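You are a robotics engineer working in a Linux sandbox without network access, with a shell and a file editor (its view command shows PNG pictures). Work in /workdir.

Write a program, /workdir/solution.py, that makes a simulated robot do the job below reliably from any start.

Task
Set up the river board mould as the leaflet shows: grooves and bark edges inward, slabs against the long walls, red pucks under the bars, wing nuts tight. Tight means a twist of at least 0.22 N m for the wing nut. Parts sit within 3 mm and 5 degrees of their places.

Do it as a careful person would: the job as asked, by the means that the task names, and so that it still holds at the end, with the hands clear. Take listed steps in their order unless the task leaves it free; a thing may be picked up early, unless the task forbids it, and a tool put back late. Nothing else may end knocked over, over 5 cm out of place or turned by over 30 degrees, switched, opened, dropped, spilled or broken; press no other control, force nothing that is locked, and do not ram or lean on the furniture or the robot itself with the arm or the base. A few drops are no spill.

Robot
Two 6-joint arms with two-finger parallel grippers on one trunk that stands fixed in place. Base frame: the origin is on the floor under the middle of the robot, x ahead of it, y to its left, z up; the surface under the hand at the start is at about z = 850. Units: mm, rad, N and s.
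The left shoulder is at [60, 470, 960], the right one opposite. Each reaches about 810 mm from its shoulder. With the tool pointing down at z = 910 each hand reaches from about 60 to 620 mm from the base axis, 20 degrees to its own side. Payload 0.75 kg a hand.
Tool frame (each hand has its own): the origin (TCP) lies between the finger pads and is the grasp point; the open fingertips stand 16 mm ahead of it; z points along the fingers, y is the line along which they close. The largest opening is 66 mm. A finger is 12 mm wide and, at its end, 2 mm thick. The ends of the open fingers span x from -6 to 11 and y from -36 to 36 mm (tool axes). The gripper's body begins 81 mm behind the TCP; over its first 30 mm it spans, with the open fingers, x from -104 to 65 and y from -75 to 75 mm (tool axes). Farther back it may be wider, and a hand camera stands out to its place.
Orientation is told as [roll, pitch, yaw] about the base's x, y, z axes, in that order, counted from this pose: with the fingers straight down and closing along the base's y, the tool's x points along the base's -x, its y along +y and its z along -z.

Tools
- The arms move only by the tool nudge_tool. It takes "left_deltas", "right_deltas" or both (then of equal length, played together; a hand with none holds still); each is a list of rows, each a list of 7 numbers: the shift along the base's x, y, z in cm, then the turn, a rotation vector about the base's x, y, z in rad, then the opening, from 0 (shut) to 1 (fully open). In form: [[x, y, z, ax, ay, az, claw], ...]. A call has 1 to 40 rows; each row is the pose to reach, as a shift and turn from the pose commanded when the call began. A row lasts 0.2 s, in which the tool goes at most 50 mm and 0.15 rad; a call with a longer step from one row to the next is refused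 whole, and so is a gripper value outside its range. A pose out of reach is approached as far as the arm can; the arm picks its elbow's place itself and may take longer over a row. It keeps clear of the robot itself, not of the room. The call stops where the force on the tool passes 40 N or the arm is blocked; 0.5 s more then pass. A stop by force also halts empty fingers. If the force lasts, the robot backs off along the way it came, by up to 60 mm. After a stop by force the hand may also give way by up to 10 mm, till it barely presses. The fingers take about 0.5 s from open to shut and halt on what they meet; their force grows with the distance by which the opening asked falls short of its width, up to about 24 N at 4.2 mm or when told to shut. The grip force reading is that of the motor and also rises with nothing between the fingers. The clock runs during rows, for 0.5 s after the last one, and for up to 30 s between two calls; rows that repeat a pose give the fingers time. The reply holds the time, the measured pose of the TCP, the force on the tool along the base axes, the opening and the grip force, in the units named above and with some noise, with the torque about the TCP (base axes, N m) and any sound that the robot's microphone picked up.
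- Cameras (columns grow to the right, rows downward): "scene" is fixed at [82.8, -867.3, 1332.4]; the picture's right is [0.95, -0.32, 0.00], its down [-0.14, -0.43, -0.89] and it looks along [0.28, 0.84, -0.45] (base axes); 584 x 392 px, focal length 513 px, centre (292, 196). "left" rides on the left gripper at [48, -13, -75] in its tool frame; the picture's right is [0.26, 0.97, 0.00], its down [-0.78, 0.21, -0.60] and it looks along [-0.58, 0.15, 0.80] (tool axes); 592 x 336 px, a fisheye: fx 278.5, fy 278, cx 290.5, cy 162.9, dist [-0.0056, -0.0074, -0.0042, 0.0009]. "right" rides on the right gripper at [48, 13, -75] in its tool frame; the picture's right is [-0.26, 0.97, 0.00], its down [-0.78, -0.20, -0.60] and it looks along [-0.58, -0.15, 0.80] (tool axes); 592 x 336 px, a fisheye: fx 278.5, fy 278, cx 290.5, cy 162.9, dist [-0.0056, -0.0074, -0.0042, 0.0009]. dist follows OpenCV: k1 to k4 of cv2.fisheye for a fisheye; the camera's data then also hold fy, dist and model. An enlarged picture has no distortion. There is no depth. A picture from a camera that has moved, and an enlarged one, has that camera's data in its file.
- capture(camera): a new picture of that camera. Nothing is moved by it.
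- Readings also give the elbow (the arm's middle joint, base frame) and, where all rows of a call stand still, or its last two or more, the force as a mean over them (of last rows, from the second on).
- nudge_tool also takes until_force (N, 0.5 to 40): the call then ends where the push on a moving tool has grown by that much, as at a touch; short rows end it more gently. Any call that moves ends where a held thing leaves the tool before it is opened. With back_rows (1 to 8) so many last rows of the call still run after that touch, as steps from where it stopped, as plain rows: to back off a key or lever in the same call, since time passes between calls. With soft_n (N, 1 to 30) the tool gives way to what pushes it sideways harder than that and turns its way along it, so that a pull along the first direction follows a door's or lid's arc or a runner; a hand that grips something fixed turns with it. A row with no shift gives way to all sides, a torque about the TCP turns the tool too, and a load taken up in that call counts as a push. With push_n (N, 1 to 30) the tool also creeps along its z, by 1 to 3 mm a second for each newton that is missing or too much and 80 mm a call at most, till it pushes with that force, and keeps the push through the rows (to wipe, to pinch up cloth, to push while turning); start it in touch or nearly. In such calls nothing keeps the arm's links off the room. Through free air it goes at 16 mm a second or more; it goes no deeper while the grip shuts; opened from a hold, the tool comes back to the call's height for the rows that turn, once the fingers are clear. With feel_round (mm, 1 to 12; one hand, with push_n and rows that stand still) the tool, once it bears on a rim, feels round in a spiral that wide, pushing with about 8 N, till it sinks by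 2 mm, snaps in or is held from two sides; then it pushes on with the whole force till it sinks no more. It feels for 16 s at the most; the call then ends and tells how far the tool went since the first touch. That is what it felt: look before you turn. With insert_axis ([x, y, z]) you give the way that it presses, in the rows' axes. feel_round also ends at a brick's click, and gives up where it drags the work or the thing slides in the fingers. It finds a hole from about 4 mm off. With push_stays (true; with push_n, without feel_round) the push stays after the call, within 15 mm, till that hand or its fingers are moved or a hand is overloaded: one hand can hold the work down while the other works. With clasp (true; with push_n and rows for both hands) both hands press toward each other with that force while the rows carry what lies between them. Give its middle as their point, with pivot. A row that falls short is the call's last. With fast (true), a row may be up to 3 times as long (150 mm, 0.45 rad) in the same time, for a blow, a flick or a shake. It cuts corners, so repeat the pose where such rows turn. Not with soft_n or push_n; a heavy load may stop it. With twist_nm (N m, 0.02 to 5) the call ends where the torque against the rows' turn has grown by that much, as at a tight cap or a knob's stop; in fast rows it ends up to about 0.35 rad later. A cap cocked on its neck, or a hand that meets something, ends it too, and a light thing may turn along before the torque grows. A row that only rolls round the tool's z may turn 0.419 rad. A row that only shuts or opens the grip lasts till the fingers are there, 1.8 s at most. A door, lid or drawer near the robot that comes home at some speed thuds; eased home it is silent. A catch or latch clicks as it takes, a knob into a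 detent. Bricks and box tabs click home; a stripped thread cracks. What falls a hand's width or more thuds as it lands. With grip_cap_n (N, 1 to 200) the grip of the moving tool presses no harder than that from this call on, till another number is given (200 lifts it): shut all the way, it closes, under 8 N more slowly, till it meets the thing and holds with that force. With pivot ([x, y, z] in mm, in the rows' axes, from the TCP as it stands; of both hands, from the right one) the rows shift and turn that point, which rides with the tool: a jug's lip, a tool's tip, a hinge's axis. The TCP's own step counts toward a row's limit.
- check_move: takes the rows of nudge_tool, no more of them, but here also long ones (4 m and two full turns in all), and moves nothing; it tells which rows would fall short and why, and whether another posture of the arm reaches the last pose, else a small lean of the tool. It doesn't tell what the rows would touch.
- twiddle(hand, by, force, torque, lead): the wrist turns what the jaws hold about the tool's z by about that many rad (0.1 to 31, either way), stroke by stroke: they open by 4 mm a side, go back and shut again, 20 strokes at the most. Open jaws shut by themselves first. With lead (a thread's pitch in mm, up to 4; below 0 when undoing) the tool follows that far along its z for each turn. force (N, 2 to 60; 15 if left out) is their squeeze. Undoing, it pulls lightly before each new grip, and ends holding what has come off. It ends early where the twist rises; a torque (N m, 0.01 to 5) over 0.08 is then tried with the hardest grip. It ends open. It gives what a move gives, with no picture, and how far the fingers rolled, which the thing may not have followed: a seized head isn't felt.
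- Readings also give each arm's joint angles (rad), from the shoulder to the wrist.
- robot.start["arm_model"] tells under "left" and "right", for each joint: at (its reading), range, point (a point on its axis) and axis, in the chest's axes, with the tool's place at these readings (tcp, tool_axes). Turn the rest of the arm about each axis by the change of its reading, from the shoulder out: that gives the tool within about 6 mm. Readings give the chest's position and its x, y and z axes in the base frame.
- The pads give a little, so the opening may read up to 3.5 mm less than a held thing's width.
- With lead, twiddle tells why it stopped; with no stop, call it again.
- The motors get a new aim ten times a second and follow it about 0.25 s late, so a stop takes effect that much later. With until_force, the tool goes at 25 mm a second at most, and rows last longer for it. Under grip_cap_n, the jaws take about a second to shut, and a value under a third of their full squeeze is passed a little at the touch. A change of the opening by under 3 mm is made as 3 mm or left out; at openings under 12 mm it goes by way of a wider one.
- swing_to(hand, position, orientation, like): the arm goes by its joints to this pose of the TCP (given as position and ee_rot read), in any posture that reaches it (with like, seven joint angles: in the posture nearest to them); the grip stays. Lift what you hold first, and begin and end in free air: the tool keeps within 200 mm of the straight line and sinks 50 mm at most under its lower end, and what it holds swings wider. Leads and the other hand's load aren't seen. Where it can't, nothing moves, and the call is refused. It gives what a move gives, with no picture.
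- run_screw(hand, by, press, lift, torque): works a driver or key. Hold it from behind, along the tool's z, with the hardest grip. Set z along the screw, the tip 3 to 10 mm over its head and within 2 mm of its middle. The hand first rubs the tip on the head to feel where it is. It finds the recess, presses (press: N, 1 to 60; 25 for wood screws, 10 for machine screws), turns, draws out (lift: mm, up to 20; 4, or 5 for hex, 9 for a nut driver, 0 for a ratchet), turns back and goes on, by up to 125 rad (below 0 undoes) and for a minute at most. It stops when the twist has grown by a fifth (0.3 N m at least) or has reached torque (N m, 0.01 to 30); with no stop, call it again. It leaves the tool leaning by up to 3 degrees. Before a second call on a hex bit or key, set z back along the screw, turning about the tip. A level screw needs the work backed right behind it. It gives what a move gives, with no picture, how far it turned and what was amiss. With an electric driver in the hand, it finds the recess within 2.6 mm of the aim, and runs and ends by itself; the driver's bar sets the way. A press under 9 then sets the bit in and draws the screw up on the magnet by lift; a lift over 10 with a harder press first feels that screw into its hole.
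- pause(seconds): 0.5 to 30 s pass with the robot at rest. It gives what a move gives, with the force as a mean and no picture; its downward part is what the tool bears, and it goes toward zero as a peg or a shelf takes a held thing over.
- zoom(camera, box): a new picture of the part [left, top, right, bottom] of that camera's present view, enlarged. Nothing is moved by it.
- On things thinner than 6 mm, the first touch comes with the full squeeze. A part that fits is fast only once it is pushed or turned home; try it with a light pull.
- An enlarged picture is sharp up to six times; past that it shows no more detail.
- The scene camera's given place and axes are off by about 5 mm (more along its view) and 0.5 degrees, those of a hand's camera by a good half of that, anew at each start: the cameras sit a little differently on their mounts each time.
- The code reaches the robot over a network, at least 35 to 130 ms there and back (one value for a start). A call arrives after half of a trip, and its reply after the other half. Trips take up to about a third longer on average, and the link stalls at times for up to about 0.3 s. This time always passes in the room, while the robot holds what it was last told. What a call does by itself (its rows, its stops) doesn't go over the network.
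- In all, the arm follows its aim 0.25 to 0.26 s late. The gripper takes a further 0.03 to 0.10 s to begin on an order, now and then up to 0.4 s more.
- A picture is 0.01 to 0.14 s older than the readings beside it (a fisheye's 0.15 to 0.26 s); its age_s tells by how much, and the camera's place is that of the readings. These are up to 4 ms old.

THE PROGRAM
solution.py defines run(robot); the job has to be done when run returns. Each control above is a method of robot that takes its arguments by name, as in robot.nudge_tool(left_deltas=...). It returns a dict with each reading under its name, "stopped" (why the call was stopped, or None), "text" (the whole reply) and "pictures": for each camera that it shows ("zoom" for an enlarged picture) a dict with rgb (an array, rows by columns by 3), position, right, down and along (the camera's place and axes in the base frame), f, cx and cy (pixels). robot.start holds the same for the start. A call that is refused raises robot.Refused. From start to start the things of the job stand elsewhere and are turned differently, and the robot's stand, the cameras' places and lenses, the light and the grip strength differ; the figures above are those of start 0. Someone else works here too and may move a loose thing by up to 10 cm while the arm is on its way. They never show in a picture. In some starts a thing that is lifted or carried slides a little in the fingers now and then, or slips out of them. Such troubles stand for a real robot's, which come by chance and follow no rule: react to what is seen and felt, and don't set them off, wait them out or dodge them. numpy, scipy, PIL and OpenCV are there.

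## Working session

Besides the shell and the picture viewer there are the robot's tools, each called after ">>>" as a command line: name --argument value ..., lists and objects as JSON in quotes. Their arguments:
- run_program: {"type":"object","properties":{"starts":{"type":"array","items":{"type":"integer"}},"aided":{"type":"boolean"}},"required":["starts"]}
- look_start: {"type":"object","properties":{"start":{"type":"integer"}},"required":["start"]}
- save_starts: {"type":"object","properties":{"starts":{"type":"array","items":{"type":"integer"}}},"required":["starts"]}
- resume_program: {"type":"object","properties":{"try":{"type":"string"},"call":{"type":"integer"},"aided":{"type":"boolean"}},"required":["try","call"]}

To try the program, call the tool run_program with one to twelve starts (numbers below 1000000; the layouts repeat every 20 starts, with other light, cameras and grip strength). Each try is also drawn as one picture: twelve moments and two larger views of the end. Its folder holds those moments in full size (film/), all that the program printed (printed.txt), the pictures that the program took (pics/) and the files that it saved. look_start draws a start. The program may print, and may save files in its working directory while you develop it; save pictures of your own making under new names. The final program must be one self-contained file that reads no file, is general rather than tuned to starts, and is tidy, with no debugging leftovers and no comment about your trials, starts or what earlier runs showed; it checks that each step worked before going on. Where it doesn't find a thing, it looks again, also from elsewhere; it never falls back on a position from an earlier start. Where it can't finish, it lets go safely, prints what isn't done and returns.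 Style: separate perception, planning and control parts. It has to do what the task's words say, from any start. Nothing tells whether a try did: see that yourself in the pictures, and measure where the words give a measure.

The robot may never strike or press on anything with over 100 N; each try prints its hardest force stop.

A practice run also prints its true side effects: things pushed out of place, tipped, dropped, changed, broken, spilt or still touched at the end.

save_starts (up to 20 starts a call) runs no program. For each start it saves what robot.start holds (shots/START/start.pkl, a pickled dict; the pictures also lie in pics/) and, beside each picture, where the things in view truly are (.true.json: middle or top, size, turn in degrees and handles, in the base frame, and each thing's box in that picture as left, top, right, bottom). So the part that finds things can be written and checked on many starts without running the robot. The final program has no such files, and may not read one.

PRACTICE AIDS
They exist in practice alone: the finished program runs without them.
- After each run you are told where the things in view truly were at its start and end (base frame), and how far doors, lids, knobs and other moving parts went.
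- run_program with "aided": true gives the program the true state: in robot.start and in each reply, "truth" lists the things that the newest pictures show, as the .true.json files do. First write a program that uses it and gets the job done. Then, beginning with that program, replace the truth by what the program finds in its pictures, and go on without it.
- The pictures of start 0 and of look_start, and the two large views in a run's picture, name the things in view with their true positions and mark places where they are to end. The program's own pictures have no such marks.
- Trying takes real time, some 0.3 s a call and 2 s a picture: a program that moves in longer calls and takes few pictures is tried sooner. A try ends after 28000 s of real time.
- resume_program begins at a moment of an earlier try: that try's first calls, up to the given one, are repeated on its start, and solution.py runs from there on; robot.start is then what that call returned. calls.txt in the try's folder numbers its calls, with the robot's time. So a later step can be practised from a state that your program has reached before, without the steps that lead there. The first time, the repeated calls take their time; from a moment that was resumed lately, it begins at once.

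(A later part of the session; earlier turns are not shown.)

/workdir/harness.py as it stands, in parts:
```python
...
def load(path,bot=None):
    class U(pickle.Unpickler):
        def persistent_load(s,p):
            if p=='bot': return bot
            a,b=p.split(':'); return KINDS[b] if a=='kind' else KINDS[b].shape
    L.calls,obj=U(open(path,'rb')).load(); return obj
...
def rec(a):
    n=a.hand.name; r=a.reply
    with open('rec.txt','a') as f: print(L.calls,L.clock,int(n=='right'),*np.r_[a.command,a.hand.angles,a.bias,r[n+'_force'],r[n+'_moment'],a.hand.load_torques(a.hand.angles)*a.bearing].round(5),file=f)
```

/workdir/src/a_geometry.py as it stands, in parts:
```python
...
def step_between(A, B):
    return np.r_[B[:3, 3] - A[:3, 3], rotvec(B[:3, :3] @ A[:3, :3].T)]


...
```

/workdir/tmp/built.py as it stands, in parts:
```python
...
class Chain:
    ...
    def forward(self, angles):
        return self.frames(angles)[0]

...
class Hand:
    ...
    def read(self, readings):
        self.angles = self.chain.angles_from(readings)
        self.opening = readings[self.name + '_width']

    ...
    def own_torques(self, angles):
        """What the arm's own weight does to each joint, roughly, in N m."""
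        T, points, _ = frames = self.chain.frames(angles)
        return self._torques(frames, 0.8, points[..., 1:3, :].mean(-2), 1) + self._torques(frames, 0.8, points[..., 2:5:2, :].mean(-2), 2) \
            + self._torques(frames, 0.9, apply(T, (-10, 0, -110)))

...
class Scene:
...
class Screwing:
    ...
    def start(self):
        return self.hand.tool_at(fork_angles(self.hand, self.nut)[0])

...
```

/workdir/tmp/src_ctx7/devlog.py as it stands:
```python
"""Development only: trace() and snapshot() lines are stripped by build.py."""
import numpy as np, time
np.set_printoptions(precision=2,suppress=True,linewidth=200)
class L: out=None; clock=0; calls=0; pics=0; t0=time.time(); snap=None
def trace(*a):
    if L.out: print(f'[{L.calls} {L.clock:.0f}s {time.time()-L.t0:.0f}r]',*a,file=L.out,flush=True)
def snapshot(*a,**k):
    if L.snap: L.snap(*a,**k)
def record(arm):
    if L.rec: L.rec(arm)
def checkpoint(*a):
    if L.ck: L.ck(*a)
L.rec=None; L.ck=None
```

View /workdir/runs/034_start22/film.png

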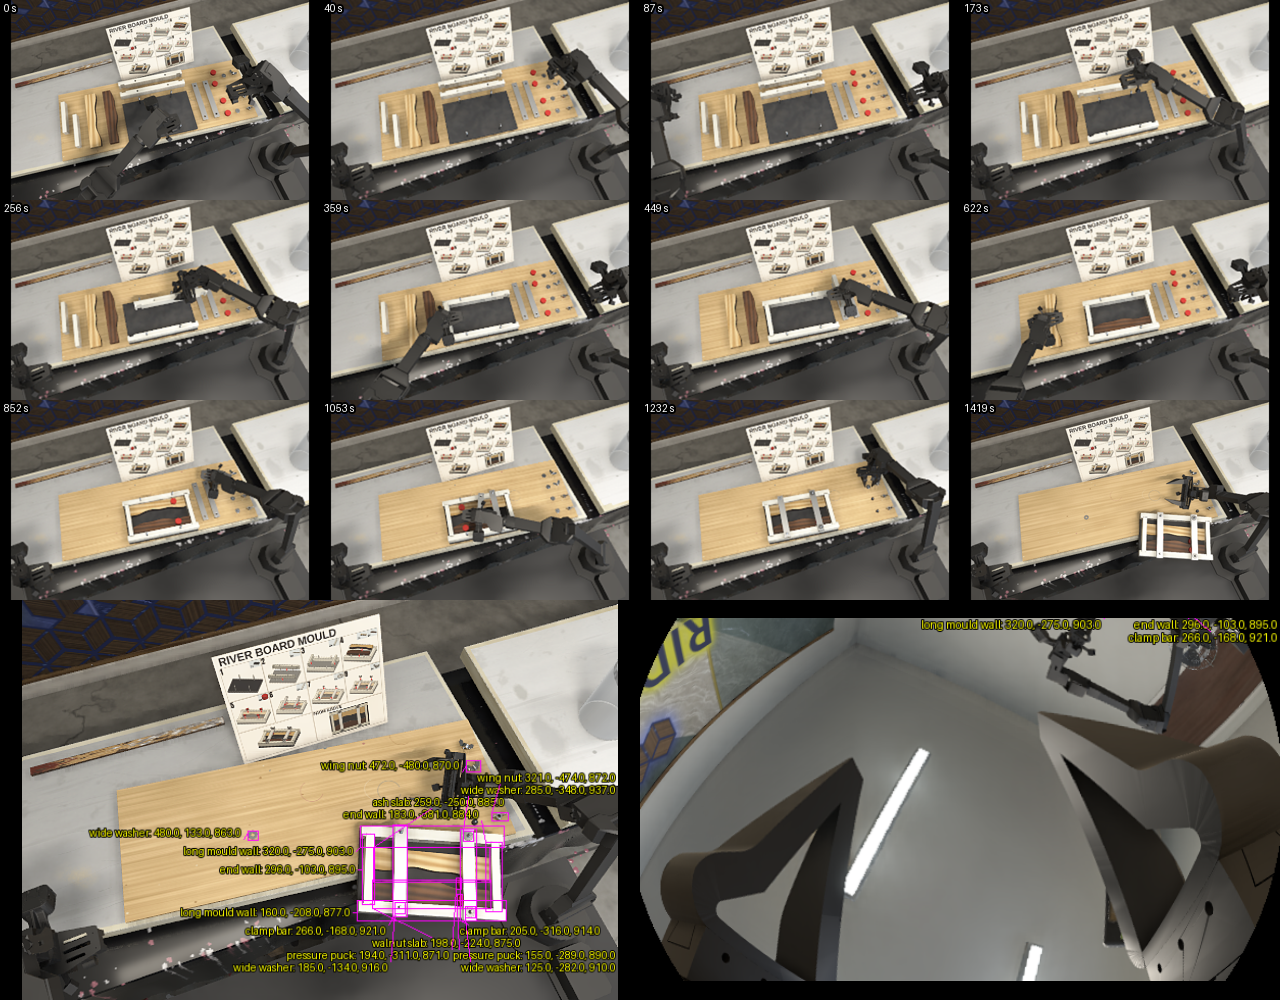

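```bash
cd /workdir; W=170 ./lr 034_start22 678 757 "home [1-9]\| CK \|seek" | sed 's/the force on the tool.*//' | head -90
```

```text
[678 1263s] fit right [0.75 330.] [0. 0.04 -0.07 -0. 0.01 0.] [LW 0.58, bar 0.47, walnut 0.53, washer 0.75]
[678 1263s] saw washer 0.75 [0.1 -0.2 -0.01 0. 0. -0.01]
[678 1263s] placed [0.1 0.05 -0.01 -0. -0. 1.01]
[678 1263s] === move washer right place 2.5 [-0. 0. 1.] lean 40
[680 1269s] fit right [0.75 264.] [-0. -0.07 0.02 0. -0. -0.01] [washer 0.66, nut 0.73]
[680 1269s] saw washer 0.66 [-0.05 -0.39 -0.01 -0. -0. -2.37]
[680 1269s] home 0 [-16.99 12.35 -27.9] 8.9
[684 1274s] home 0 [-2.35 -1.38 -4.56] 0.9
[687 1278s] shut 22.0 23.7 skew 2.6
[689 1280s] fit right [0.77 154.] [-0.04 -0.02 0. -0. 0. -0.01] [washer 0.74]
[689 1280s] saw washer 0.74 [-0.19 -0.39 -0.61 -0.75 0.08 -0.09]
[689 1280s] release cost 1.3742699752883831
[691 1286s] fit right [0.7 445.] [-0.04 -0.19 -0.01 -0.01 -0.02 0.02] [bar 0.89, ash 0.35, EW 0.27, washer 0.60, LW 0.50]
[691 1286s] slips [0.57 0.53 0.59 0.49 0.36 0.37 0.17 0.05 0.22 0.57 0.5 0.04 0.13]
[691 1286s] fit right [0.7 454.] [-0.03 -0.19 -0.01 -0.01 -0.02 0.02] [bar 0.89, ash 0.35, EW 0.27, washer 0.60, LW 0.50]
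[691 1286s] saw washer 0.6 [-0.01 -0.3 0.67 0.39 -0.45 0.11]
[693 1290s] fit right [0.81 307.] [-0.13 0.12 0.02 0. 0. -0.] [bar 0.95, EW 0.22, washer 0.65, LW 0.48]
[693 1290s] slips [0.62 0.59 0.68 0.52 0.39 0.39 0.16 0.07 0.22 0.62 0.48 0.07 0.13]
[693 1290s] fit right [0.82 311.] [-0.13 0.12 0.02 0. 0. -0.] [bar 0.95, EW 0.22, washer 0.68, LW 0.48]
[693 1290s] saw washer 0.65 [-0.1 0.04 0.15 0.07 -0.26 0.03]
[693 1290s] home 0 [11.27 7.11 -0.74 11.27 7.11 -0.74] 1.7
[701 1301s] misses [3.4 3.87 -1.26 3.4 3.87 -1.26]
[702 1302s] misses [2.62 2.72 -0.73 2.62 2.72 -0.73]
[702 1302s] misses [2.62 2.72 -0.73 2.62 2.72 -0.73]
[704 1308s] fit right [0.78 250.] [-0.01 0.01 0.02 -0. -0.02 -0.01] [EW 0.24, washer 0.66, LW 0.47]
[704 1308s] slips [0.62 0.51 0.59 0.51 0.37 0.39 0.14 0.15 0.2 0.62 0.56 0.04 0.15]
[704 1308s] fit right [0.79 249.] [-0.01 0.01 0.02 -0. -0.02 -0.01] [EW 0.24, washer 0.67, LW 0.47]
[704 1308s] saw washer 0.66 [0.09 0.05 0.33 -0.43 0.04 0.01]
[704 1308s] misses [2.45 1.95 -1.14 2.45 1.95 -1.14]
[705 1310s] misses [1.98 1.63 -1.02 1.98 1.63 -1.02]
[707 1312s] fit right [0.81 287.] [-0.01 0.01 -0.03 0.01 -0.01 -0.] [bar 0.93, EW 0.24, washer 0.72, LW 0.47]
[707 1312s] saw washer 0.72 [-0. -0.07 0.04 0.93 -0.58 0.]
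[709 1314s] fit right [0.83 286.] [-0. 0.01 -0.02 0. -0.01 0.] [bar 0.97, EW 0.23, washer 0.68, LW 0.47]
[709 1314s] saw washer 0.68 [0.03 0.01 -0.01 -0.02 -0.16 0.]
[709 1314s] home 0 [4.83 5.9 0.46 4.83 5.9 0.46] 0.4
[717 1324s] misses [3.67 4.88 -1.35 3.67 4.88 -1.35]
[718 1325s] misses [3.15 3.63 -1.23 3.15 3.63 -1.23]
[718 1325s] misses [3.15 3.63 -1.23 3.15 3.63 -1.23]
[720 1331s] fit right [0.82 286.] [-0.01 -0. 0. 0. -0. -0.] [bar 0.87, EW 0.23, washer 0.68, LW 0.48]
[720 1331s] saw washer 0.67 [0.03 0.03 0.33 0.94 -0.42 -0.]
[720 1331s] misses [3.18 5.23 -1.13 3.18 5.23 -1.13]
[721 1332s] misses [3.2 5.15 -1.22 3.2 5.15 -1.22]
[723 1334s] fit right [0.83 287.] [-0.01 0. 0. 0. -0. -0.] [bar 0.94, EW 0.24, washer 0.66, LW 0.48]
[723 1334s] saw washer 0.66 [0. -0.02 -0.01 0.64 -0.34 -0.01]
[725 1335s] fit right [0.82 292.] [-0.05 -0.05 -0.03 -0. -0.02 0.] [bar 0.79, washer 0.67]
[725 1335s] saw washer 0.67 [0.02 0.04 -0.2 0.76 -0.42 -0.01]
[725 1335s] home 0 [7.46 11.09 4.2 7.46 11.09 4.2] 1.6
[733 1346s] STOPPED nudge_tool stopped in row 4 (right hand): 
[733 1346s] !!! SETBACK stopped in row 4 (right hand): 
[736 1350s] fit right [0.39 156.] [-0.01 -0. -0. 0. -0. 0.] [bar 0.03, washer 0.01, washer 0.05]
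[736 1350s] slips [0.08 0.05 0.14 0.03 0.28 0.09 0.22 0.03 0.09 0.08 0.38 0.47 0.13]
[736 1350s] fit right [0.57 160.] [-0.01 -0. -0. -0. -0. 0.] [bar 0.08, washer 0.01, washer 0.52]
[736 1350s] fit right [0.39 156.] [-0.02 -0. -0. 0. -0. 0.] [bar 0.08, washer 0.01, washer 0.05]
[736 1350s] saw washer 0.52 [0.56 3.81 1.8 -3.82 0.88 -0.71]
[736 1350s] release cost inf
[736 1350s] !!! SETBACK the grip does not suit the place
[739 1354s] fit right [0.61 149.] [0. -0. 0. -0. -0. -0.] [washer 0.61]
[739 1354s] slips [0.58 0.46 0.43 0.35 0.27 0.07 0.17 0.05 0.39 0.58 0.42 0.06 0.12]
[739 1354s] fit right [0.61 149.] [0. -0. 0. -0. -0. -0.] [washer 0.61]
[739 1354s] saw washer 0.61 [0. -0.02 -0.26 0.19 -0.05 0.03]
[739 1354s] release cost inf
[739 1354s] !!! SETBACK the grip does not suit the place
[742 1358s] home 0 [193.21 -230.83 -10.67] 39.0
[749 1386s] SOUND heard: thud
[754 1391s] fit right [0.77 136.] [0. 0. 0. -0. -0. 0.] [LW 0.10, walnut 0.05, EW 0.05, LW 0.00]
[755 1394s] STOPPED nudge_tool stopped in row 9 (right hand): 
[755 1394s] !!! SETBACK stopped in row 9 (right hand): 
[756 1396s] STOPPED nudge_tool stopped in row 4 (right hand): 
[756 1396s] !!! SETBACK stopped in row 4 (right hand): 
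[757 1396s] STOPPED nudge_tool stopped in row 2 (right hand): 
[757 1396s] !!! SETBACK stopped in row 2 (right hand): 
```

```bash
cd /workdir; awk '$1>=726 && $1<=760 {printf "%d %s cmd %.2f %.2f %.2f %.2f %.2f %.2f | ang %.2f %.2f %.2f %.2f %.2f %.2f | bias %.0f %.0f %.0f %.0f %.0f %.0f | F %.0f %.0f %.0f\n",$1,$3,$4,$5,$6,$7,$8,$9,$10,$11,$12,$13,$14,$15,$16*1000,$17*1000,$18*1000,$19*1000,$20*1000,$21*1000,$22,$23,$24}' runs/034_start22/rec.txt; sed -n '730,737p;747,757p' runs/034_start22/calls.txt | cut -c1-200
```

```text
726 1 cmd 0.76 -0.15 -0.32 0.28 1.51 2.57 | ang 0.76 -0.63 0.73 0.30 0.89 2.58 | bias 1 386 -783 -23 492 -30 | F 1 0 -2
727 1 cmd 0.77 -0.11 -0.41 0.28 1.55 2.58 | ang 0.76 -0.65 0.77 0.31 0.87 2.57 | bias 1 424 -870 -23 534 -22 | F 5 5 -1
728 1 cmd 0.77 -0.07 -0.52 0.28 1.60 2.59 | ang 0.76 -0.68 0.84 0.31 0.84 2.55 | bias 1 471 -978 -23 587 -11 | F 4 4 -2
729 1 cmd 0.77 -0.00 -0.66 0.28 1.67 2.61 | ang 0.76 -0.73 0.93 0.33 0.79 2.53 | bias 1 535 -1116 -26 653 9 | F 5 5 -1
730 1 cmd 0.77 0.09 -0.85 0.27 1.76 2.64 | ang 0.76 -0.81 1.07 0.33 0.72 2.52 | bias 1 624 -1304 -35 743 38 | F 7 6 -1
731 1 cmd 0.76 0.22 -1.12 0.26 1.89 2.68 | ang 0.77 -0.93 1.30 0.35 0.61 2.48 | bias 1 758 -1577 -44 878 74 | F 6 5 -1
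732 1 cmd 0.76 0.44 -1.56 0.24 2.11 2.74 | ang 0.78 -1.16 1.67 0.41 0.37 2.40 | bias -0 975 -2014 -70 1094 140 | F 14 20 9
734 1 cmd 0.78 0.03 -0.85 0.29 1.71 2.67 | ang 0.78 -0.78 0.81 0.38 0.92 2.38 | bias -10 1379 -2768 -133 1499 264 | F -7 -7 -3
735 1 cmd 0.77 0.57 -2.01 0.23 2.46 2.67 | ang 0.78 -1.42 1.96 0.38 0.44 2.19 | bias -10 1379 -2768 -133 1499 264 | F 12 17 16
737 1 cmd 0.77 0.42 -1.70 0.24 2.33 2.61 | ang 0.77 -1.26 1.70 0.30 0.64 2.21 | bias -6 1853 -3662 -141 1886 427 | F -5 -2 -1
738 1 cmd 0.76 0.55 -2.00 0.14 2.57 2.66 | ang 0.77 -1.43 1.96 0.18 0.54 2.39 | bias -6 1853 -3662 -141 1886 427 | F 5 11 16
740 1 cmd 0.76 0.48 -1.84 0.09 2.49 2.74 | ang 0.77 -1.33 1.83 0.09 0.64 2.60 | bias -7 1922 -3797 -91 1953 354 | F -4 -3 -1
741 1 cmd 0.76 0.54 -2.01 -0.01 2.66 2.96 | ang 0.77 -1.45 1.97 -0.01 0.60 2.96 | bias -7 1922 -3797 -91 1953 354 | F 8 12 14
742 1 cmd -0.23 1.04 -2.53 0.68 3.25 1.39 | ang 0.77 -1.44 1.96 -0.01 0.63 3.04 | bias -9 1955 -3862 -56 1990 225 | F 3 8 4
743 1 cmd -1.08 1.51 -3.07 1.32 3.80 -0.23 | ang 0.83 -1.44 2.23 0.93 1.26 1.36 | bias -864 2428 -4398 588 2535 -1393 | F 1 0 1
744 1 cmd -2.00 1.99 -3.86 1.15 3.79 -0.39 | ang 1.22 -0.96 1.42 0.66 0.60 2.82 | bias -1783 2902 -5187 414 2531 -1563 | F -1 -5 1
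748 1 cmd -3.10 2.09 -3.89 1.23 4.24 -1.72 | ang 0.93 -0.77 1.14 2.41 0.18 0.96 | bias -2882 2952 -5252 473 3036 -2827 | F -3 -4 4
749 1 cmd -3.10 2.09 -3.89 1.23 4.24 -1.72 | ang 0.93 -0.77 1.14 2.43 0.18 0.94 | bias -3874 2881 -5060 -956 3918 -2692 | F -2 -3 4
750 1 cmd -2.94 2.03 -4.00 0.63 4.12 -0.90 | ang 0.96 -0.68 0.96 0.58 0.28 3.05 | bias -3874 2881 -5060 -956 3918 -2692 | F -3 -5 0
751 1 cmd -2.93 2.01 -4.22 0.08 4.37 -0.52 | ang 0.96 -0.68 0.96 0.59 0.28 3.04 | bias -3897 2779 -4986 -241 3861 -3580 | F -2 -1 2
753 1 cmd -2.92 1.80 -4.40 -0.39 5.61 -2.70 | ang 0.95 -0.65 0.97 0.58 0.26 3.05 | bias -3897 2750 -5080 -375 3975 -3575 | F -3 -3 0
730 1341.8 s nudge_tool
731 1343.0 s nudge_tool
732 1344.5 s nudge_tool
733 1345.8 s nudge_tool
734 1347.4 s nudge_tool
735 1349.8 s nudge_tool
736 1349.9 s zoom
737 1351.8 s nudge_tool
747 1381.8 s nudge_tool
748 1384.6 s nudge_tool
749 1385.6 s nudge_tool
750 1388.1 s nudge_tool
751 1388.9 s nudge_tool
752 1390.2 s nudge_tool
753 1391.2 s nudge_tool
754 1391.3 s zoom
755 1394.2 s nudge_tool
756 1395.5 s nudge_tool
757 1396.5 s nudge_tool
```

```bash
cd /workdir; cat > rc <<'E'
#!/bin/bash
awk -v a=$2 -v b=$3 '$1>=a && $1<=b {printf "%d %s cmd %.2f %.2f %.2f %.2f %.2f %.2f | ang %.2f %.2f %.2f %.2f %.2f %.2f | bias %.0f %.0f %.0f %.0f %.0f %.0f | F %.0f %.0f %.0f\n",$1,$3,$4,$5,$6,$7,$8,$9,$10,$11,$12,$13,$14,$15,$16*1000,$17*1000,$18*1000,$19*1000,$20*1000,$21*1000,$22,$23,$24}' runs/$1/rec.txt
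E
chmod +x rc; ./rc 034_start22 672 716; python3 - <<'E'
import numpy as np,glob
for f in sorted(glob.glob('/workdir/runs/034*/rec.txt')):
    r=np.loadtxt(f); print(f[14:25])
    for h in (0,1):
        q=r[r[:,2]==h]; b=np.abs(q[:,15:21]).max(1)
        print('  ',h,'min cmd bend %.2f min ang bend %.2f'%(q[:,5].min(),q[:,11].min()),'bias max by 60 calls:',' '.join('%d'%(1000*b[(q[:,0]>=a)&(q[:,0]<a+60)].max(initial=0)) for a in range(0,1260,60)))
E
```

```text
672 1 cmd 0.99 -0.77 0.88 0.37 0.97 2.32 | ang 0.99 -0.86 1.11 0.38 0.77 2.44 | bias -1 124 -241 4 221 -129 | F 0 -2 2
674 1 cmd 1.00 -0.73 0.88 0.36 0.97 2.32 | ang 0.99 -0.86 1.12 0.38 0.76 2.43 | bias -1 124 -241 4 221 -129 | F -4 -10 12
675 1 cmd 0.99 -0.76 0.87 0.38 0.98 2.31 | ang 0.99 -0.86 1.12 0.39 0.76 2.41 | bias -1 124 -241 4 221 -129 | F -3 -8 1
676 1 cmd 0.99 -0.76 0.87 0.38 0.98 2.31 | ang 0.99 -0.86 1.12 0.40 0.76 2.41 | bias -1 124 -241 4 221 -129 | F -3 -6 -1
677 1 cmd 0.99 -0.78 0.82 0.37 1.04 2.32 | ang 0.99 -0.87 1.08 0.39 0.82 2.44 | bias -1 124 -241 4 221 -129 | F 0 0 -2
679 1 cmd -0.22 -0.78 1.10 0.74 1.46 1.03 | ang -0.28 -0.78 1.19 0.83 1.41 1.09 | bias -1 122 -243 -1 223 -124 | F -2 1 0
681 1 cmd -0.17 -0.85 1.24 0.67 1.30 1.07 | ang -0.23 -0.84 1.32 0.78 1.25 1.11 | bias 46 43 -115 -76 87 -72 | F 4 -1 -2
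682 1 cmd -0.16 -0.86 1.26 0.65 1.29 1.09 | ang -0.23 -0.85 1.35 0.76 1.23 1.12 | bias 54 29 -97 -91 72 -56 | F 5 -2 -1
683 1 cmd -0.16 -0.87 1.27 0.65 1.28 1.09 | ang -0.22 -0.86 1.35 0.76 1.22 1.13 | bias 57 25 -90 -99 67 -47 | F 5 -2 -1
684 1 cmd -0.16 -0.83 1.29 0.65 1.25 1.06 | ang -0.22 -0.84 1.37 0.76 1.19 1.10 | bias 59 22 -87 -102 65 -43 | F 1 1 1
685 1 cmd -0.16 -0.83 1.29 0.65 1.24 1.07 | ang -0.22 -0.83 1.37 0.76 1.18 1.09 | bias 58 22 -85 -105 63 -40 | F -1 0 0
686 1 cmd -0.16 -0.83 1.29 0.65 1.24 1.07 | ang -0.22 -0.83 1.37 0.76 1.18 1.10 | bias 59 22 -83 -107 62 -37 | F 0 1 -0
687 1 cmd -0.16 -0.83 1.29 0.65 1.24 1.07 | ang -0.22 -0.83 1.38 0.76 1.18 1.09 | bias 60 22 -82 -107 61 -35 | F 4 -2 -0
688 1 cmd -0.16 -0.88 1.26 0.63 1.30 1.11 | ang -0.22 -0.88 1.36 0.74 1.24 1.15 | bias 60 22 -82 -107 61 -35 | F -2 1 -1
690 1 cmd 0.83 -0.76 0.80 0.27 0.84 2.47 | ang 0.84 -0.85 1.04 0.24 0.61 2.63 | bias 60 22 -84 -108 61 -36 | F -1 -2 -0
692 1 cmd 0.77 -0.51 0.40 0.35 1.08 2.41 | ang 0.77 -0.66 0.77 0.36 0.79 2.50 | bias 8 89 -199 -1 193 -133 | F 1 0 -0
694 1 cmd 0.76 -0.46 0.31 0.34 1.14 2.44 | ang 0.76 -0.64 0.73 0.36 0.83 2.52 | bias 4 136 -290 -9 247 -109 | F -6 -5 -2
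695 1 cmd 0.76 -0.43 0.25 0.34 1.16 2.45 | ang 0.76 -0.63 0.71 0.36 0.84 2.53 | bias 3 165 -342 -11 273 -99 | F -6 -5 -2
696 1 cmd 0.76 -0.41 0.22 0.34 1.18 2.45 | ang 0.76 -0.62 0.68 0.35 0.85 2.54 | bias 2 186 -379 -13 292 -92 | F -4 -4 0
697 1 cmd 0.76 -0.40 0.19 0.34 1.19 2.46 | ang 0.76 -0.61 0.68 0.36 0.85 2.53 | bias 2 202 -405 -12 304 -90 | F -7 -6 -3
698 1 cmd 0.76 -0.38 0.16 0.34 1.21 2.46 | ang 0.76 -0.61 0.68 0.36 0.85 2.53 | bias 1 214 -430 -13 317 -86 | F -4 -4 -0
699 1 cmd 0.76 -0.37 0.14 0.34 1.22 2.46 | ang 0.76 -0.61 0.67 0.36 0.86 2.53 | bias 2 225 -453 -15 327 -81 | F -7 -7 -1
700 1 cmd 0.76 -0.36 0.12 0.33 1.23 2.47 | ang 0.76 -0.61 0.67 0.35 0.85 2.54 | bias 2 236 -472 -17 337 -75 | F -1 -2 -0
701 1 cmd 0.76 -0.35 0.10 0.33 1.24 2.47 | ang 0.76 -0.60 0.66 0.35 0.87 2.53 | bias 1 245 -490 -17 347 -73 | F -3 -2 -1
702 1 cmd 0.76 -0.33 0.10 0.33 1.24 2.47 | ang 0.76 -0.60 0.66 0.36 0.86 2.53 | bias 1 253 -506 -18 354 -70 | F -1 -2 6
703 1 cmd 0.76 -0.36 0.11 0.33 1.22 2.47 | ang 0.76 -0.60 0.65 0.35 0.86 2.54 | bias 1 253 -506 -18 354 -70 | F 2 2 4
705 1 cmd 0.76 -0.37 0.14 0.34 1.21 2.47 | ang 0.76 -0.60 0.66 0.35 0.85 2.54 | bias 1 253 -506 -18 354 -70 | F 6 5 4
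706 1 cmd 0.76 -0.38 0.11 0.32 1.24 2.49 | ang 0.76 -0.60 0.66 0.33 0.87 2.56 | bias 1 253 -506 -18 354 -70 | F -0 -1 -2
708 1 cmd 0.76 -0.33 0.05 0.33 1.28 2.49 | ang 0.76 -0.61 0.66 0.35 0.88 2.54 | bias 1 254 -516 -14 360 -72 | F -4 -5 -2
710 1 cmd 0.76 -0.32 0.03 0.33 1.29 2.49 | ang 0.76 -0.61 0.66 0.35 0.88 2.54 | bias 1 267 -541 -16 371 -67 | F -7 -6 -2
711 1 cmd 0.76 -0.30 0.00 0.33 1.30 2.49 | ang 0.76 -0.60 0.65 0.35 0.88 2.54 | bias 1 280 -565 -16 382 -63 | F 2 1 0
712 1 cmd 0.76 -0.29 -0.02 0.33 1.31 2.50 | ang 0.76 -0.60 0.65 0.35 0.89 2.55 | bias 1 292 -586 -18 393 -58 | F -6 -6 -2
713 1 cmd 0.76 -0.28 -0.04 0.33 1.32 2.50 | ang 0.76 -0.60 0.65 0.35 0.88 2.55 | bias 1 303 -608 -17 402 -55 | F -2 -2 1
714 1 cmd 0.76 -0.27 -0.06 0.33 1.33 2.50 | ang 0.76 -0.60 0.65 0.35 0.88 2.54 | bias 1 314 -630 -18 413 -52 | F 0 0 0
715 1 cmd 0.76 -0.26 -0.08 0.33 1.34 2.51 | ang 0.76 -0.60 0.65 0.35 0.89 2.55 | bias 1 325 -652 -20 424 -47 | F -7 -8 -1
716 1 cmd 0.76 -0.25 -0.10 0.33 1.35 2.51 | ang 0.76 -0.60 0.65 0.35 0.88 2.55 | bias 1 336 -673 -20 433 -45 | F 3 2 2
034_start20
   0 min cmd bend 0.57 min ang bend 0.54 bias max by 60 calls: 7 9 12 16 13 4 5 12 14 0 0 0 10 15 71 80 105 0 0 0 0
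   1 min cmd bend 0.34 min ang bend 0.35 bias max by 60 calls: 16 12 18 6 8 12 12 12 11 22 6 60 61 0 65 0 0 0 0 0 0
034_start21
   0 min cmd bend 0.34 min ang bend -0.00 bias max by 60 calls: 8 17 8 10 12 21 19 9 14 0 16 18 7 64 399 1036 2265 0 0 0 0
   1 min cmd bend 0.20 min ang bend 0.20 bias max by 60 calls: 7 0 0 0 9 9 10 12 14 9 7 9 14 15 0 0 0 0 0 0 0
034_start22
   0 min cmd bend 0.38 min ang bend 0.39 bias max by 60 calls: 8 0 12 12 9 14 0 14 11 12 0 0 0 0 0 0 0 0 0 0 0
   1 min cmd bend -5.85 min ang bend 0.33 bias max by 60 calls: 9 162 85 97 96 97 114 160 299 395 398 715 10533 0 0 0 0 0 0 0 0
034_start24
   0 min cmd bend 0.61 min ang bend 0.61 bias max by 60 calls: 18 12 13 13 14 15 0 0 0 0 0 0 0 0 0 0 0 0 0 0 0
   1 min cmd bend 0.42 min ang bend 0.42 bias max by 60 calls: 9 11 35 13 0 22 21 76 77 0 0 0 0 0 0 0 0 0 0 0 0
034_start25
   0 min cmd bend 0.34 min ang bend 0.23 bias max by 60 calls: 10 14 111 148 153 126 139 232 176 152 137 118 116 0 128 124 121 121 143 137 86
   1 min cmd bend 0.22 min ang bend 0.21 bias max by 60 calls: 8 0 0 0 0 0 0 0 0 11 5 12 6 10 13 8 0 9 0 0 61
034_start32
   0 min cmd bend 0.36 min ang bend 0.38 bias max by 60 calls: 14 13 12 13 11 11 16 0 14 0 0 0 0 0 0 0 14 10 90 90 82
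   1 min cmd bend 0.21 min ang bend 0.14 bias max by 60 calls: 8 11 0 11 0 0 9 15 13 13 21 99 103 58 71 72 89 76 140 0 0
```

```bash
cd /workdir; cat > tmp/ds.py <<'E'
import sys; sys.path.insert(0,'/workdir')
from harness import *
from o_job import *
import re
st=pickle.load(open('/workdir/shots/0/start.pkl','rb')); sc=Scene(st)
for f in sorted(glob.glob('/workdir/runs/034*')):
    r=np.loadtxt(f+'/rec.txt'); print(f[-11:])
    stops=[(int(m[1]),m[2],m[3][:30]) for m in re.finditer(r'\[(\d+) .*STOPPED.*\((\w+) hand\): (.*)',open(f+'/log.txt').read())]
    for c,h,why in stops[:7]:
        hand=sc.hands[h=='right']; q=r[(r[:,2]==(h=='right'))]; out=[]
        for sel in (q[q[:,0]<c][-25:], q[q[:,0]>c][:25]):
            ok=np.r_[False,np.abs(np.diff(sel[:,15:21],axis=0)).max(1)>0]; s=sel[ok]
            if not len(s): out.append(None); continue
            D=[]
            for x in s:
                want=x[9:15]-hand.own_torques(x[9:15])*OWN_SAG-x[27:33]*COMPLIANCE
                A,B=hand.chain.forward(want),hand.chain.forward(x[3:9]); d=step_between(A,B); d[3:]=A[:3,:3].T@d[3:]*1000; D.append(d)
            out.append(np.median(D,0))
        print('  ',c,h,why,out[0].round(0) if out[0] is not None else None,'->',out[1].round(0) if out[1] is not None else None)
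E
python3 tmp/ds.py; for s in 21 25 24; do ./lg runs/034_start$s | grep "===\|!!!\|STOP\|refind\|found\|pushed\|CRASH\|no plan\|blocked\|SOUND" | cut -c1-100 | sed 's/the force on the tool.*/FORCE/; s/STOPPED nudge_tool stopped in//' | grep -v "SETBACK stopped" ; done
```

```text
034_start20
   658 right the torque grew by the amount  [-1.  1. -0.  2. -2. 15.] -> [ -1.  -2. -11. -20.  18.   6.]
   748 right the torque grew by the amount  [ -1.   1. -13. -11.  21.   8.] -> [  0.  -0. -16. -17.  20.  -5.]
   840 left the torque grew by the amount  [1. 2. 2. 3. 1. 8.] -> [ -1.   2. -11.  14.  15.   1.]
   955 left the torque grew by the amount  [  1.   2. -12.  15.  14.   6.] -> [ -1.   2. -10.  24.  18.   2.]
034_start21
   776 left the torque grew by the amount  [ 0.  0. -0.  4. -2. -1.] -> [ -0.   1. -12. -10.  18.  -2.]
   803 right the force on the tool passed i [-0. -1. -2. -8. -5.  3.] -> [ -2.   0. -14. -21. -18.  -9.]
   847 left the held thing left the tool;  [ -0.   1. -12.  -5.  19.  -1.] -> [ -1.   2. -13.  -1.  37.   1.]
   963 left the force on the tool passed i [ -71.   42. -106. -466.  607. 1111.] -> [  -80.    67.   449. -1421.  -229.  1568.]
   964 left the force on the tool passed i [ -71.   42. -106. -466.  607. 1111.] -> [  -80.    67.   449. -1421.  -229.  1568.]
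   965 left the force on the tool passed i [ -71.   42. -106. -466.  607. 1111.] -> [  -80.    67.   449. -1421.  -229.  1568.]
   966 left the force on the tool passed i [ -71.   42. -106. -466.  607. 1111.] -> [  -80.    67.   449. -1421.  -229.  1568.]
034_start22
   85 right the force on the tool passed i [-1. -0. -2.  6. -7.  3.] -> [ -3.  -5. -27.  27. -32.  21.]
   733 right the force on the tool passed i [   0.   14.   -5.   95.  -76. -154.] -> [-138. -314. -151.  498. -105. -411.]
   755 right the force on the tool passed i [  -1.   -4.  -13.   86.  -59. -160.] -> [-238. -235. -705. -247. 1541. -367.]
   756 right the force on the tool passed i [  -1.   -4.  -13.   86.  -59. -160.] -> [-238. -235. -705. -247. 1541. -367.]
   757 right the force on the tool passed i [  -1.   -4.  -13.   86.  -59. -160.] -> [-238. -235. -705. -247. 1541. -367.]
   758 right the force on the tool passed i [  -1.   -4.  -13.   86.  -59. -160.] -> [-238. -235. -705. -247. 1541. -367.]
   759 right the force on the tool passed i [  -1.   -4.  -13.   86.  -59. -160.] -> [-238. -235. -705. -247. 1541. -367.]
034_start24
   415 right the held thing left the tool;  [-0. -1. -1. -7. -7. -1.] -> [ -1.  -1.  -8. -12. -18.  -4.]
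034_start25
   119 left the force on the tool passed i [-1.  0. -3. -4. -5. -2.] -> [ -4.  -0. -29. -32. -26. -18.]
   123 left the force on the tool passed i [-1.  0. -3. -5. -6. -4.] -> [ -4.  -0. -28. -34. -26. -18.]
   1194 left the torque grew by the amount  [ -4.  -1. -25. -26. -23. -11.] -> [ -2.   1. -12.  -4.  25.   1.]
   1221 right the force on the tool passed i [-1.  1. -3. -3. -3. -3.] -> [  1.  -1. -14. -14. -19.  -8.]
   1224 right the arm was blocked; the comma [-1.  1. -3. -3. -1. -3.] -> [  1.  -1. -15. -19. -21.  -9.]
   1227 right the arm was blocked; the comma [-1.  1. -2. -3.  1. -3.] -> [  1.  -1. -15. -20. -22.  -9.]
   1230 right the force on the tool passed i [-1.  1. -2. -3.  2. -3.] -> [  0.  -1. -15. -20. -22.  -9.]
034_start32
   675 right the held thing left the tool;  [-0. -1.  0. -6. -4. -3.] -> [ -0.  -1. -12. -14. -15. -10.]
   829 right the held thing left the tool;  [ -1.   0. -15.  -7. -11.  -4.] -> [ -1.  -1. -10. -17.  19.  -1.]
   973 right the torque grew by the amount  [ -0.   1. -15. -12.  21.   6.] -> [ -0.  -0. -14.  31.   0.  -4.]
   1006 right the held thing left the tool;  [ -0.  -0. -14.  31.   0.  -4.] -> [  0.  -1. -16.   7. -27.  -7.]
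   1056 left the held thing left the tool;  [ 3.  1.  1.  2.  4. 11.] -> [ -1.   2. -10.  17.  -3.  -2.]
   1119 right the force on the tool passed i [  1.   0. -16.   6. -31.  -9.] -> [ -0.  -1. -15. -12. -18.  -8.]
   1121 right the held thing left the tool;  [  1.   0. -16.   6. -31.  -9.] -> [ -0.  -1. -15. -12. -18.  -8.]
[41 84s] === move LW left place 5.7 [-30. -0. 28.] lean 35
[63 149s] === move LW left stop 13.0 [-0. -0. 28.] lean 38
[87 208s] === move LW left place 1.5 [15. 0. 28.] lean 20
[112 268s] === move EW left place 0.8 [-0. -0. 20.] lean 15
[145 323s] === move EW left place 2.1 [25. -0. 20.] lean 15
[180 396s] === move walnut left place 2.1 [0. 3.75 17.] lean 5
[217 457s] pushed 32.525722117503115 [0.67 1.84]
[229 481s] pushed 5.065605415695448 [0.11 0.08]
[229 481s] === move ash left place 1.1 [-13.9 -1.25 17.] lean 0
[270 546s] pushed 30.12023759130567 [-0.25 -1.07]
[270 546s] === move puck right place 1.6 [-0. -0. 7.] lean 35
[291 592s] === move puck right place 2.0 [0. 0. 7.] lean 30
[312 647s] === move puck right stop 9.7 [-0. -0. 7.] lean 10
[329 674s] === move puck left place 4.5 [-0. -0. 7.] lean 40
[341 705s] !!! SETBACK lost a plate
[356 751s] refind [0.88]
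[356 751s] found puck [313.43 -194.32 862.] 0.3697876524336297 [0. 0. 1.]
[356 751s] === move puck left place 4.9 [0. 0. 7.] lean 40
[377 798s] === move puck right stop 9.3 [0. 0. 7.] lean 10
[396 842s] === move puck left place 4.2 [0. 0. 7.] lean 40
[420 897s] === move bar right place 5.2 [15. -0. 8.] lean 40
[460 975s] !!! SETBACK found no way in
[478 1006s] === move bar left place 4.0 [30. -0. 8.] lean 35
[508 1063s] === move bar right place 7.6 [45. -0. 8.] lean 35
[530 1106s] === move washer right place 0.7 [-0. -0. 1.] lean 15
[552 1149s] === move washer right place 2.4 [0. -0. 1.] lean 40
[578 1192s] === move washer right stop 6.9 [0. -0. 1.] lean 10
[601 1236s] === move washer left place 2.2 [-0. -0. 1.] lean 30
[612 1261s] !!! SETBACK lost a washer
[620 1285s] refind [0.8]
[620 1285s] found washer [339.24 -97.13 862.] 0.5009901289981479 [0. 0. 1.]
[620 1285s] === move washer left place 2.7 [-0. -0. 1.] lean 30
[628 1309s] !!! SETBACK lost a washer
[636 1331s] refind [0.82]
[636 1331s] found washer [355.41 -100.45 862.] 2.7624111941219596 [0. 0. 1.]
[636 1331s] === move washer left place 3.9 [0. 0. 1.] lean 35
[662 1387s] === move washer right stop 6.9 [-0. 0. 1.] lean 10
[682 1426s] === move washer left place 2.2 [0. -0. 1.] lean 30
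[709 1488s] === move nut right place 1.2 [-0. -0. 6.5] lean 15
[776 1643s]  row 11 (left hand): the torque grew by the amount asked; t
[784 1652s] === move nut right place 5.5 [-0. 0. 6.5] lean 35
[803 1694s]  row 31 (right hand): FORCE
[815 1726s] refind [0.78, 0.65, 0.57, 0.53, 0.57, 0.53, 0.52, 0.54, 0.55, 0.55, 0.6, 0.78]
[815 1726s] found nut [510.02 35.46 944.] 78.00070855341433 [0. 0. 1.]
[847 1792s]  row 8 (left hand): the held thing left the tool; the comma
[851 1797s] !!! SETBACK lost a nut
[859 1812s] refind [0.56, 0.67, 0.53, 0.5, 0.43, 0.44, 0.43, 0.41, 0.4, 0.44, 0.42, 0.43, 0.44, 0.44
[859 1812s] found nut [515.51 30.15 941.49] 164.1314985250659 [0. 0. 1.]
[859 1812s] === move nut left place 3.4 [-0. 0. 6.5] lean 30
[863 1836s] !!! SETBACK lost a nut
[870 1857s] refind [0.47, 0.49, 0.52, 0.5, 0.47, 0.63, 0.7, 0.55, 0.55, 0.47, 0.43, 0.5, 0.48, 0.44]
[870 1857s] found nut [514.22 31.36 944.] -19.184833755058413 [0. -0. 1.]
[884 1890s] !!! SETBACK lost a nut
[893 1907s] refind [0.7, 0.82, 0.81, 0.66, 0.59, 0.54, 0.54, 0.56, 0.55, 0.56, 0.58, 0.56, 0.59, 0.5
[893 1907s] found nut [517. 31.62 943.6] 89.75585496806119 [0. 0. 1.]
[895 1912s] !!! SETBACK lost a nut
[903 1933s] refind [0.76, 0.85, 0.83, 0.66, 0.56, 0.57, 0.52, 0.56, 0.55, 0.53, 0.53, 0.55, 0.55, 0.
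[903 1933s] found nut [516.14 31.8 943.58] 89.63902966105331 [0. 0. 1.]
[909 1944s] !!! SETBACK row 3 steps farther than a row can; nothing moved
[919 1962s] !!! SETBACK row 3 steps farther than a row can; nothing moved
[926 1972s] !!! SETBACK lost a nut
[934 1995s] refind [0.55, 0.52, 0.53, 0.53, 0.64, 0.77, 0.8, 0.8, 0.66, 0.61, 0.57, 0.57, 0.55, 0.57
[934 1995s] found nut [517.13 31.15 943.5] 135.6924131934347 [0. 0. 1.]
[941 2023s] !!! SETBACK row 3 steps farther than a row can; nothing moved
[947 2034s] !!! SETBACK lost a nut
[955 2052s] refind [0.78, 0.78, 0.64, 0.54, 0.5, 0.51, 0.53, 0.5, 0.5, 0.45, 0.46, 0.51, 0.5, 0.51, 
[955 2052s] found nut [516.57 31.75 943.45] 134.36744915329146 [0. 0. 1.]
[963 2088s]  row 11 (left hand): FORCE
[964 2090s]  row 8 (left hand): FORCE
[965 2092s]  row 9 (left hand): FORCE
[966 2094s]  row 6 (left hand): FORCE
[967 2096s]  row 6 (left hand): FORCE
[967 2096s] CRASH Traceback (most recent call last):
[41 88s] === move LW left place 5.7 [-30. 0. 28.] lean 35
[69 161s] !!! SETBACK the part does not go down
[87 187s] === move LW left place 0.3 [0. -0. 28.] lean 10
[109 227s] === move LW left stop 14.6 [15. -0. 28.] lean 38
[119 245s]  row 10 (left hand): FORCE
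[123 250s]  row 7 (left hand): FORCE
[140 274s] === move LW left place 1.6 [0. -0. 28.] lean 25
[169 319s] === move EW left place 0.8 [-0. -0. 20.] lean 16
[225 406s] !!! SETBACK lost a EW
[241 446s] refind [0.8]
[241 446s] found EW [467.04 483.26 859.11] 175.33968625130854 [0.01 0.03 1.]
[241 446s] === move EW left place 0.8 [-0. -0. 20.] lean 16
[299 538s] === move EW left place 5.5 [-25. -0. 20.] lean 32
[310 556s] !!! SETBACK lost a EW
[328 584s] === move EW left place 4.6 [-25. -0. 20.] lean 30
[367 633s] !!! SETBACK the part does not go down
[386 667s] === move EW left place 5.6 [-25. -0. 20.] lean 30
[424 727s] === move walnut left place 3.5 [0. 3.75 17.] lean 15
[473 804s] pushed 22.53560198568628 [-0.05 -0.2]
[473 804s] === move ash left place 1.3 [-13.9 -1.25 17.] lean 5
[539 902s] pushed 40.52205599913749 [-1.52 -0.1]
[539 902s] === move puck right place 0.4 [-0. -0. 7.] lean 15
[559 943s] === move puck right place 0.6 [-0. -0. 7.] lean 20
[576 971s] === move puck right stop 7.6 [-0. 0. 7.] lean 40
[598 1035s] === move puck left place 0.3 [0. -0. 7.] lean 10
[611 1066s] !!! SETBACK lost a plate
[624 1096s] refind [0.85]
[624 1096s] found puck [363.34 95.29 903.99] 6.526378891046049 [0. 0. 1.]
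[624 1096s] === move puck left place 0.3 [-0. 0. 7.] lean 10
[650 1140s] === move puck right stop 7.6 [-0. -0. 7.] lean 40
[668 1179s] === move puck left place 0.3 [0. 0. 7.] lean 10
[696 1229s] === move bar right place 1.3 [0. -0. 8.] lean 25
[722 1282s] === move bar right stop 8.9 [0. 0. 8.] lean 10
[739 1307s] === move bar left place 4.8 [15. -0. 8.] lean 35
[766 1360s] === move washer right place 0.4 [-0. -0. 1.] lean 10
[789 1402s] === move washer right place 1.3 [0. 0. 1.] lean 30
[830 1472s] !!! SETBACK found no way in
[849 1516s] === move washer right place 1.6 [-0. 0. 1.] lean 30
[877 1577s] === move washer right place 3.4 [0. -0. 1.] lean 40
[886 1597s] !!! SETBACK the grip does not suit the place
[904 1627s] === move washer right place 3.4 [-0. 0. 1.] lean 40
[928 1668s] === move washer right stop 8.1 [0. 0. 1.] lean 25
[949 1709s] === move washer left place 0.6 [0. 0. 1.] lean 5
[1001 1792s] !!! SETBACK found no way in
[1021 1824s] === move washer left place 0.8 [0. 0. 1.] lean 15
[1050 1881s] === move nut right place 0.5 [0. 0. 6.5] lean 10
[1194 2192s]  row 12 (left hand): the torque grew by the amount asked; 
[1202 2200s] === move nut right place 3.3 [0. 0. 6.5] lean 25
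[1221 2243s]  row 29 (right hand): FORCE
[1224 2250s]  row 11 (right hand): the arm was blocked; the commanded p
[1227 2256s]  row 10 (right hand): the arm was blocked; the commanded p
[1230 2261s]  row 4 (right hand): FORCE
[1233 2265s]  row 6 (right hand): FORCE
[1235 2268s]  row 6 (right hand): the arm was blocked; the commanded po
[1254 2325s] CRASH Traceback (most recent call last):
 raise Unfinished(the mould was not found again)
o_job.Unfinished: the mould was not found again
[41 83s] === move LW right place 4.6 [30. -0. 28.] lean 35
[67 148s] === move LW right place 10.8 [-60. -0. 28.] lean 40
[93 186s] === move EW left place 0.7 [0. 0. 20.] lean 15
[96 195s] !!! SETBACK lost a EW
[102 205s] refind [0.78]
[102 205s] found EW [428.64 418.23 855.45] 7.129606814576146 [0. -0.01 1.]
[102 205s] === move EW left place 0.7 [-0. 0. 20.] lean 15
[133 259s] === move EW left stop 13.5 [0. 0. 20.] lean 30
[152 296s] === move EW right place 4.4 [0. -0. 20.] lean 60
[155 310s] !!! SETBACK lost a EW
[162 327s] refind [0.9]
[162 327s] found EW [385.08 82.6 958.31] 108.55046700886153 [-0.14 -0.99 0.]
[162 327s] === move EW right place 4.4 [0. -0. 20.] lean 60
[169 350s] !!! SETBACK lost a EW
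[184 386s] refind [0.89]
[184 386s] found EW [385.52 90.46 957.81] 43.7795708971869 [-0.13 -0.99 0.]
[184 386s] === move EW right place 4.5 [0. 0. 20.] lean 60
[217 451s] === move walnut left place 1.9 [-0. 3.75 17.] lean 0
[262 524s] pushed 30.183430390115884 [0.23 1.62]
[262 524s] === move ash left place 1.9 [27.8 -3.95 17.] lean 5
[301 588s] pushed 29.43081695364176 [-0.63 -1.13]
[301 588s] === move puck right place 0.3 [0. -0. 7.] lean 10
[321 629s] === move puck right place 0.3 [0. 0. 7.] lean 10
[340 660s] === move puck right place 2.4 [-0. 0. 7.] lean 35
[363 702s] === move puck right place 3.3 [-0. 0. 7.] lean 35
[383 747s] === move bar right place 0.3 [0. -0. 8.] lean 5
[406 785s] === move bar right stop 5.6 [0. 0. 8.] lean 15
[415 800s]  row 7 (right hand): the held thing left the tool; the comma
[423 818s] refind [0.92]
[423 818s] found bar [402.67 -184.45 862.] 178.44569711709153 [0. 0. 1.]
[423 818s] no plan
[423 818s] !!! SETBACK lost a bar
[429 834s] refind [0.9]
[429 834s] found bar [402.55 -184.71 862.] 178.46248573555786 [0. 0. 1.]
[429 834s] no plan
[429 834s] !!! SETBACK lost a bar
[435 849s] refind [0.9]
[435 849s] found bar [402.47 -184.64 862.] 178.37773242774762 [0. 0. 1.]
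[435 849s] no plan
[435 849s] !!! SETBACK lost a bar
[441 864s] refind [0.92]
[441 864s] found bar [402.59 -184.44 862.] 178.4284976836341 [0. 0. 1.]
[441 864s] no plan
[441 864s] !!! SETBACK lost a bar
[447 881s] refind [0.89]
[447 881s] found bar [402.74 -184.21 862.] 178.4273875198467 [0. 0. 1.]
[447 881s] no plan
[447 881s] !!! SETBACK lost a bar
[453 897s] refind [0.93]
[453 897s] found bar [402.59 -184.49 862.] 178.38495525201665 [0. 0. 1.]
[453 897s] no plan
[453 897s] !!! SETBACK lost a bar
[459 912s] refind [0.81]
[459 912s] found bar [401.39 -185.32 862.] 178.56734979719545 [0. 0. 1.]
[459 912s] no plan
[459 912s] !!! SETBACK lost a bar
[465 927s] refind [0.9]
[465 927s] found bar [401.7 -184.99 862.] 178.49166782677173 [0. 0. 1.]
[465 927s] no plan
[465 927s] !!! SETBACK lost a bar
[471 944s] refind [0.91]
[471 944s] found bar [402.81 -184.71 862.] 178.4265438829314 [0. 0. 1.]
[471 944s] no plan
[471 944s] !!! SETBACK lost a bar
[477 960s] refind [0.91]
[477 960s] found bar [401.79 -184.81 862.] 178.4372659884721 [0. 0. 1.]
[477 960s] no plan
[477 960s] !!! SETBACK lost a bar
[483 976s] refind [0.91]
[483 976s] found bar [402.12 -185.03 862.] 178.42088472331355 [0. 0. 1.]
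[483 976s] no plan
[483 976s] !!! SETBACK lost a bar
[489 991s] refind [0.89]
[489 991s] found bar [402.14 -184.95 862.] 178.41033538162168 [0. 0. 1.]
[489 991s] no plan
[489 991s] !!! SETBACK lost a bar
[495 1007s] refind [0.9]
[495 1007s] found bar [401.77 -184.93 862.] 178.53753495769888 [0. 0. 1.]
[495 1007s] no plan
[495 1007s] !!! SETBACK lost a bar
[501 1022s] refind [0.91]
[501 1022s] found bar [402.61 -184.24 862.] 178.39095967955018 [0. 0. 1.]
[501 1022s] no plan
[501 1022s] !!! SETBACK lost a bar
[501 1022s] CRASH Traceback (most recent call last):
```

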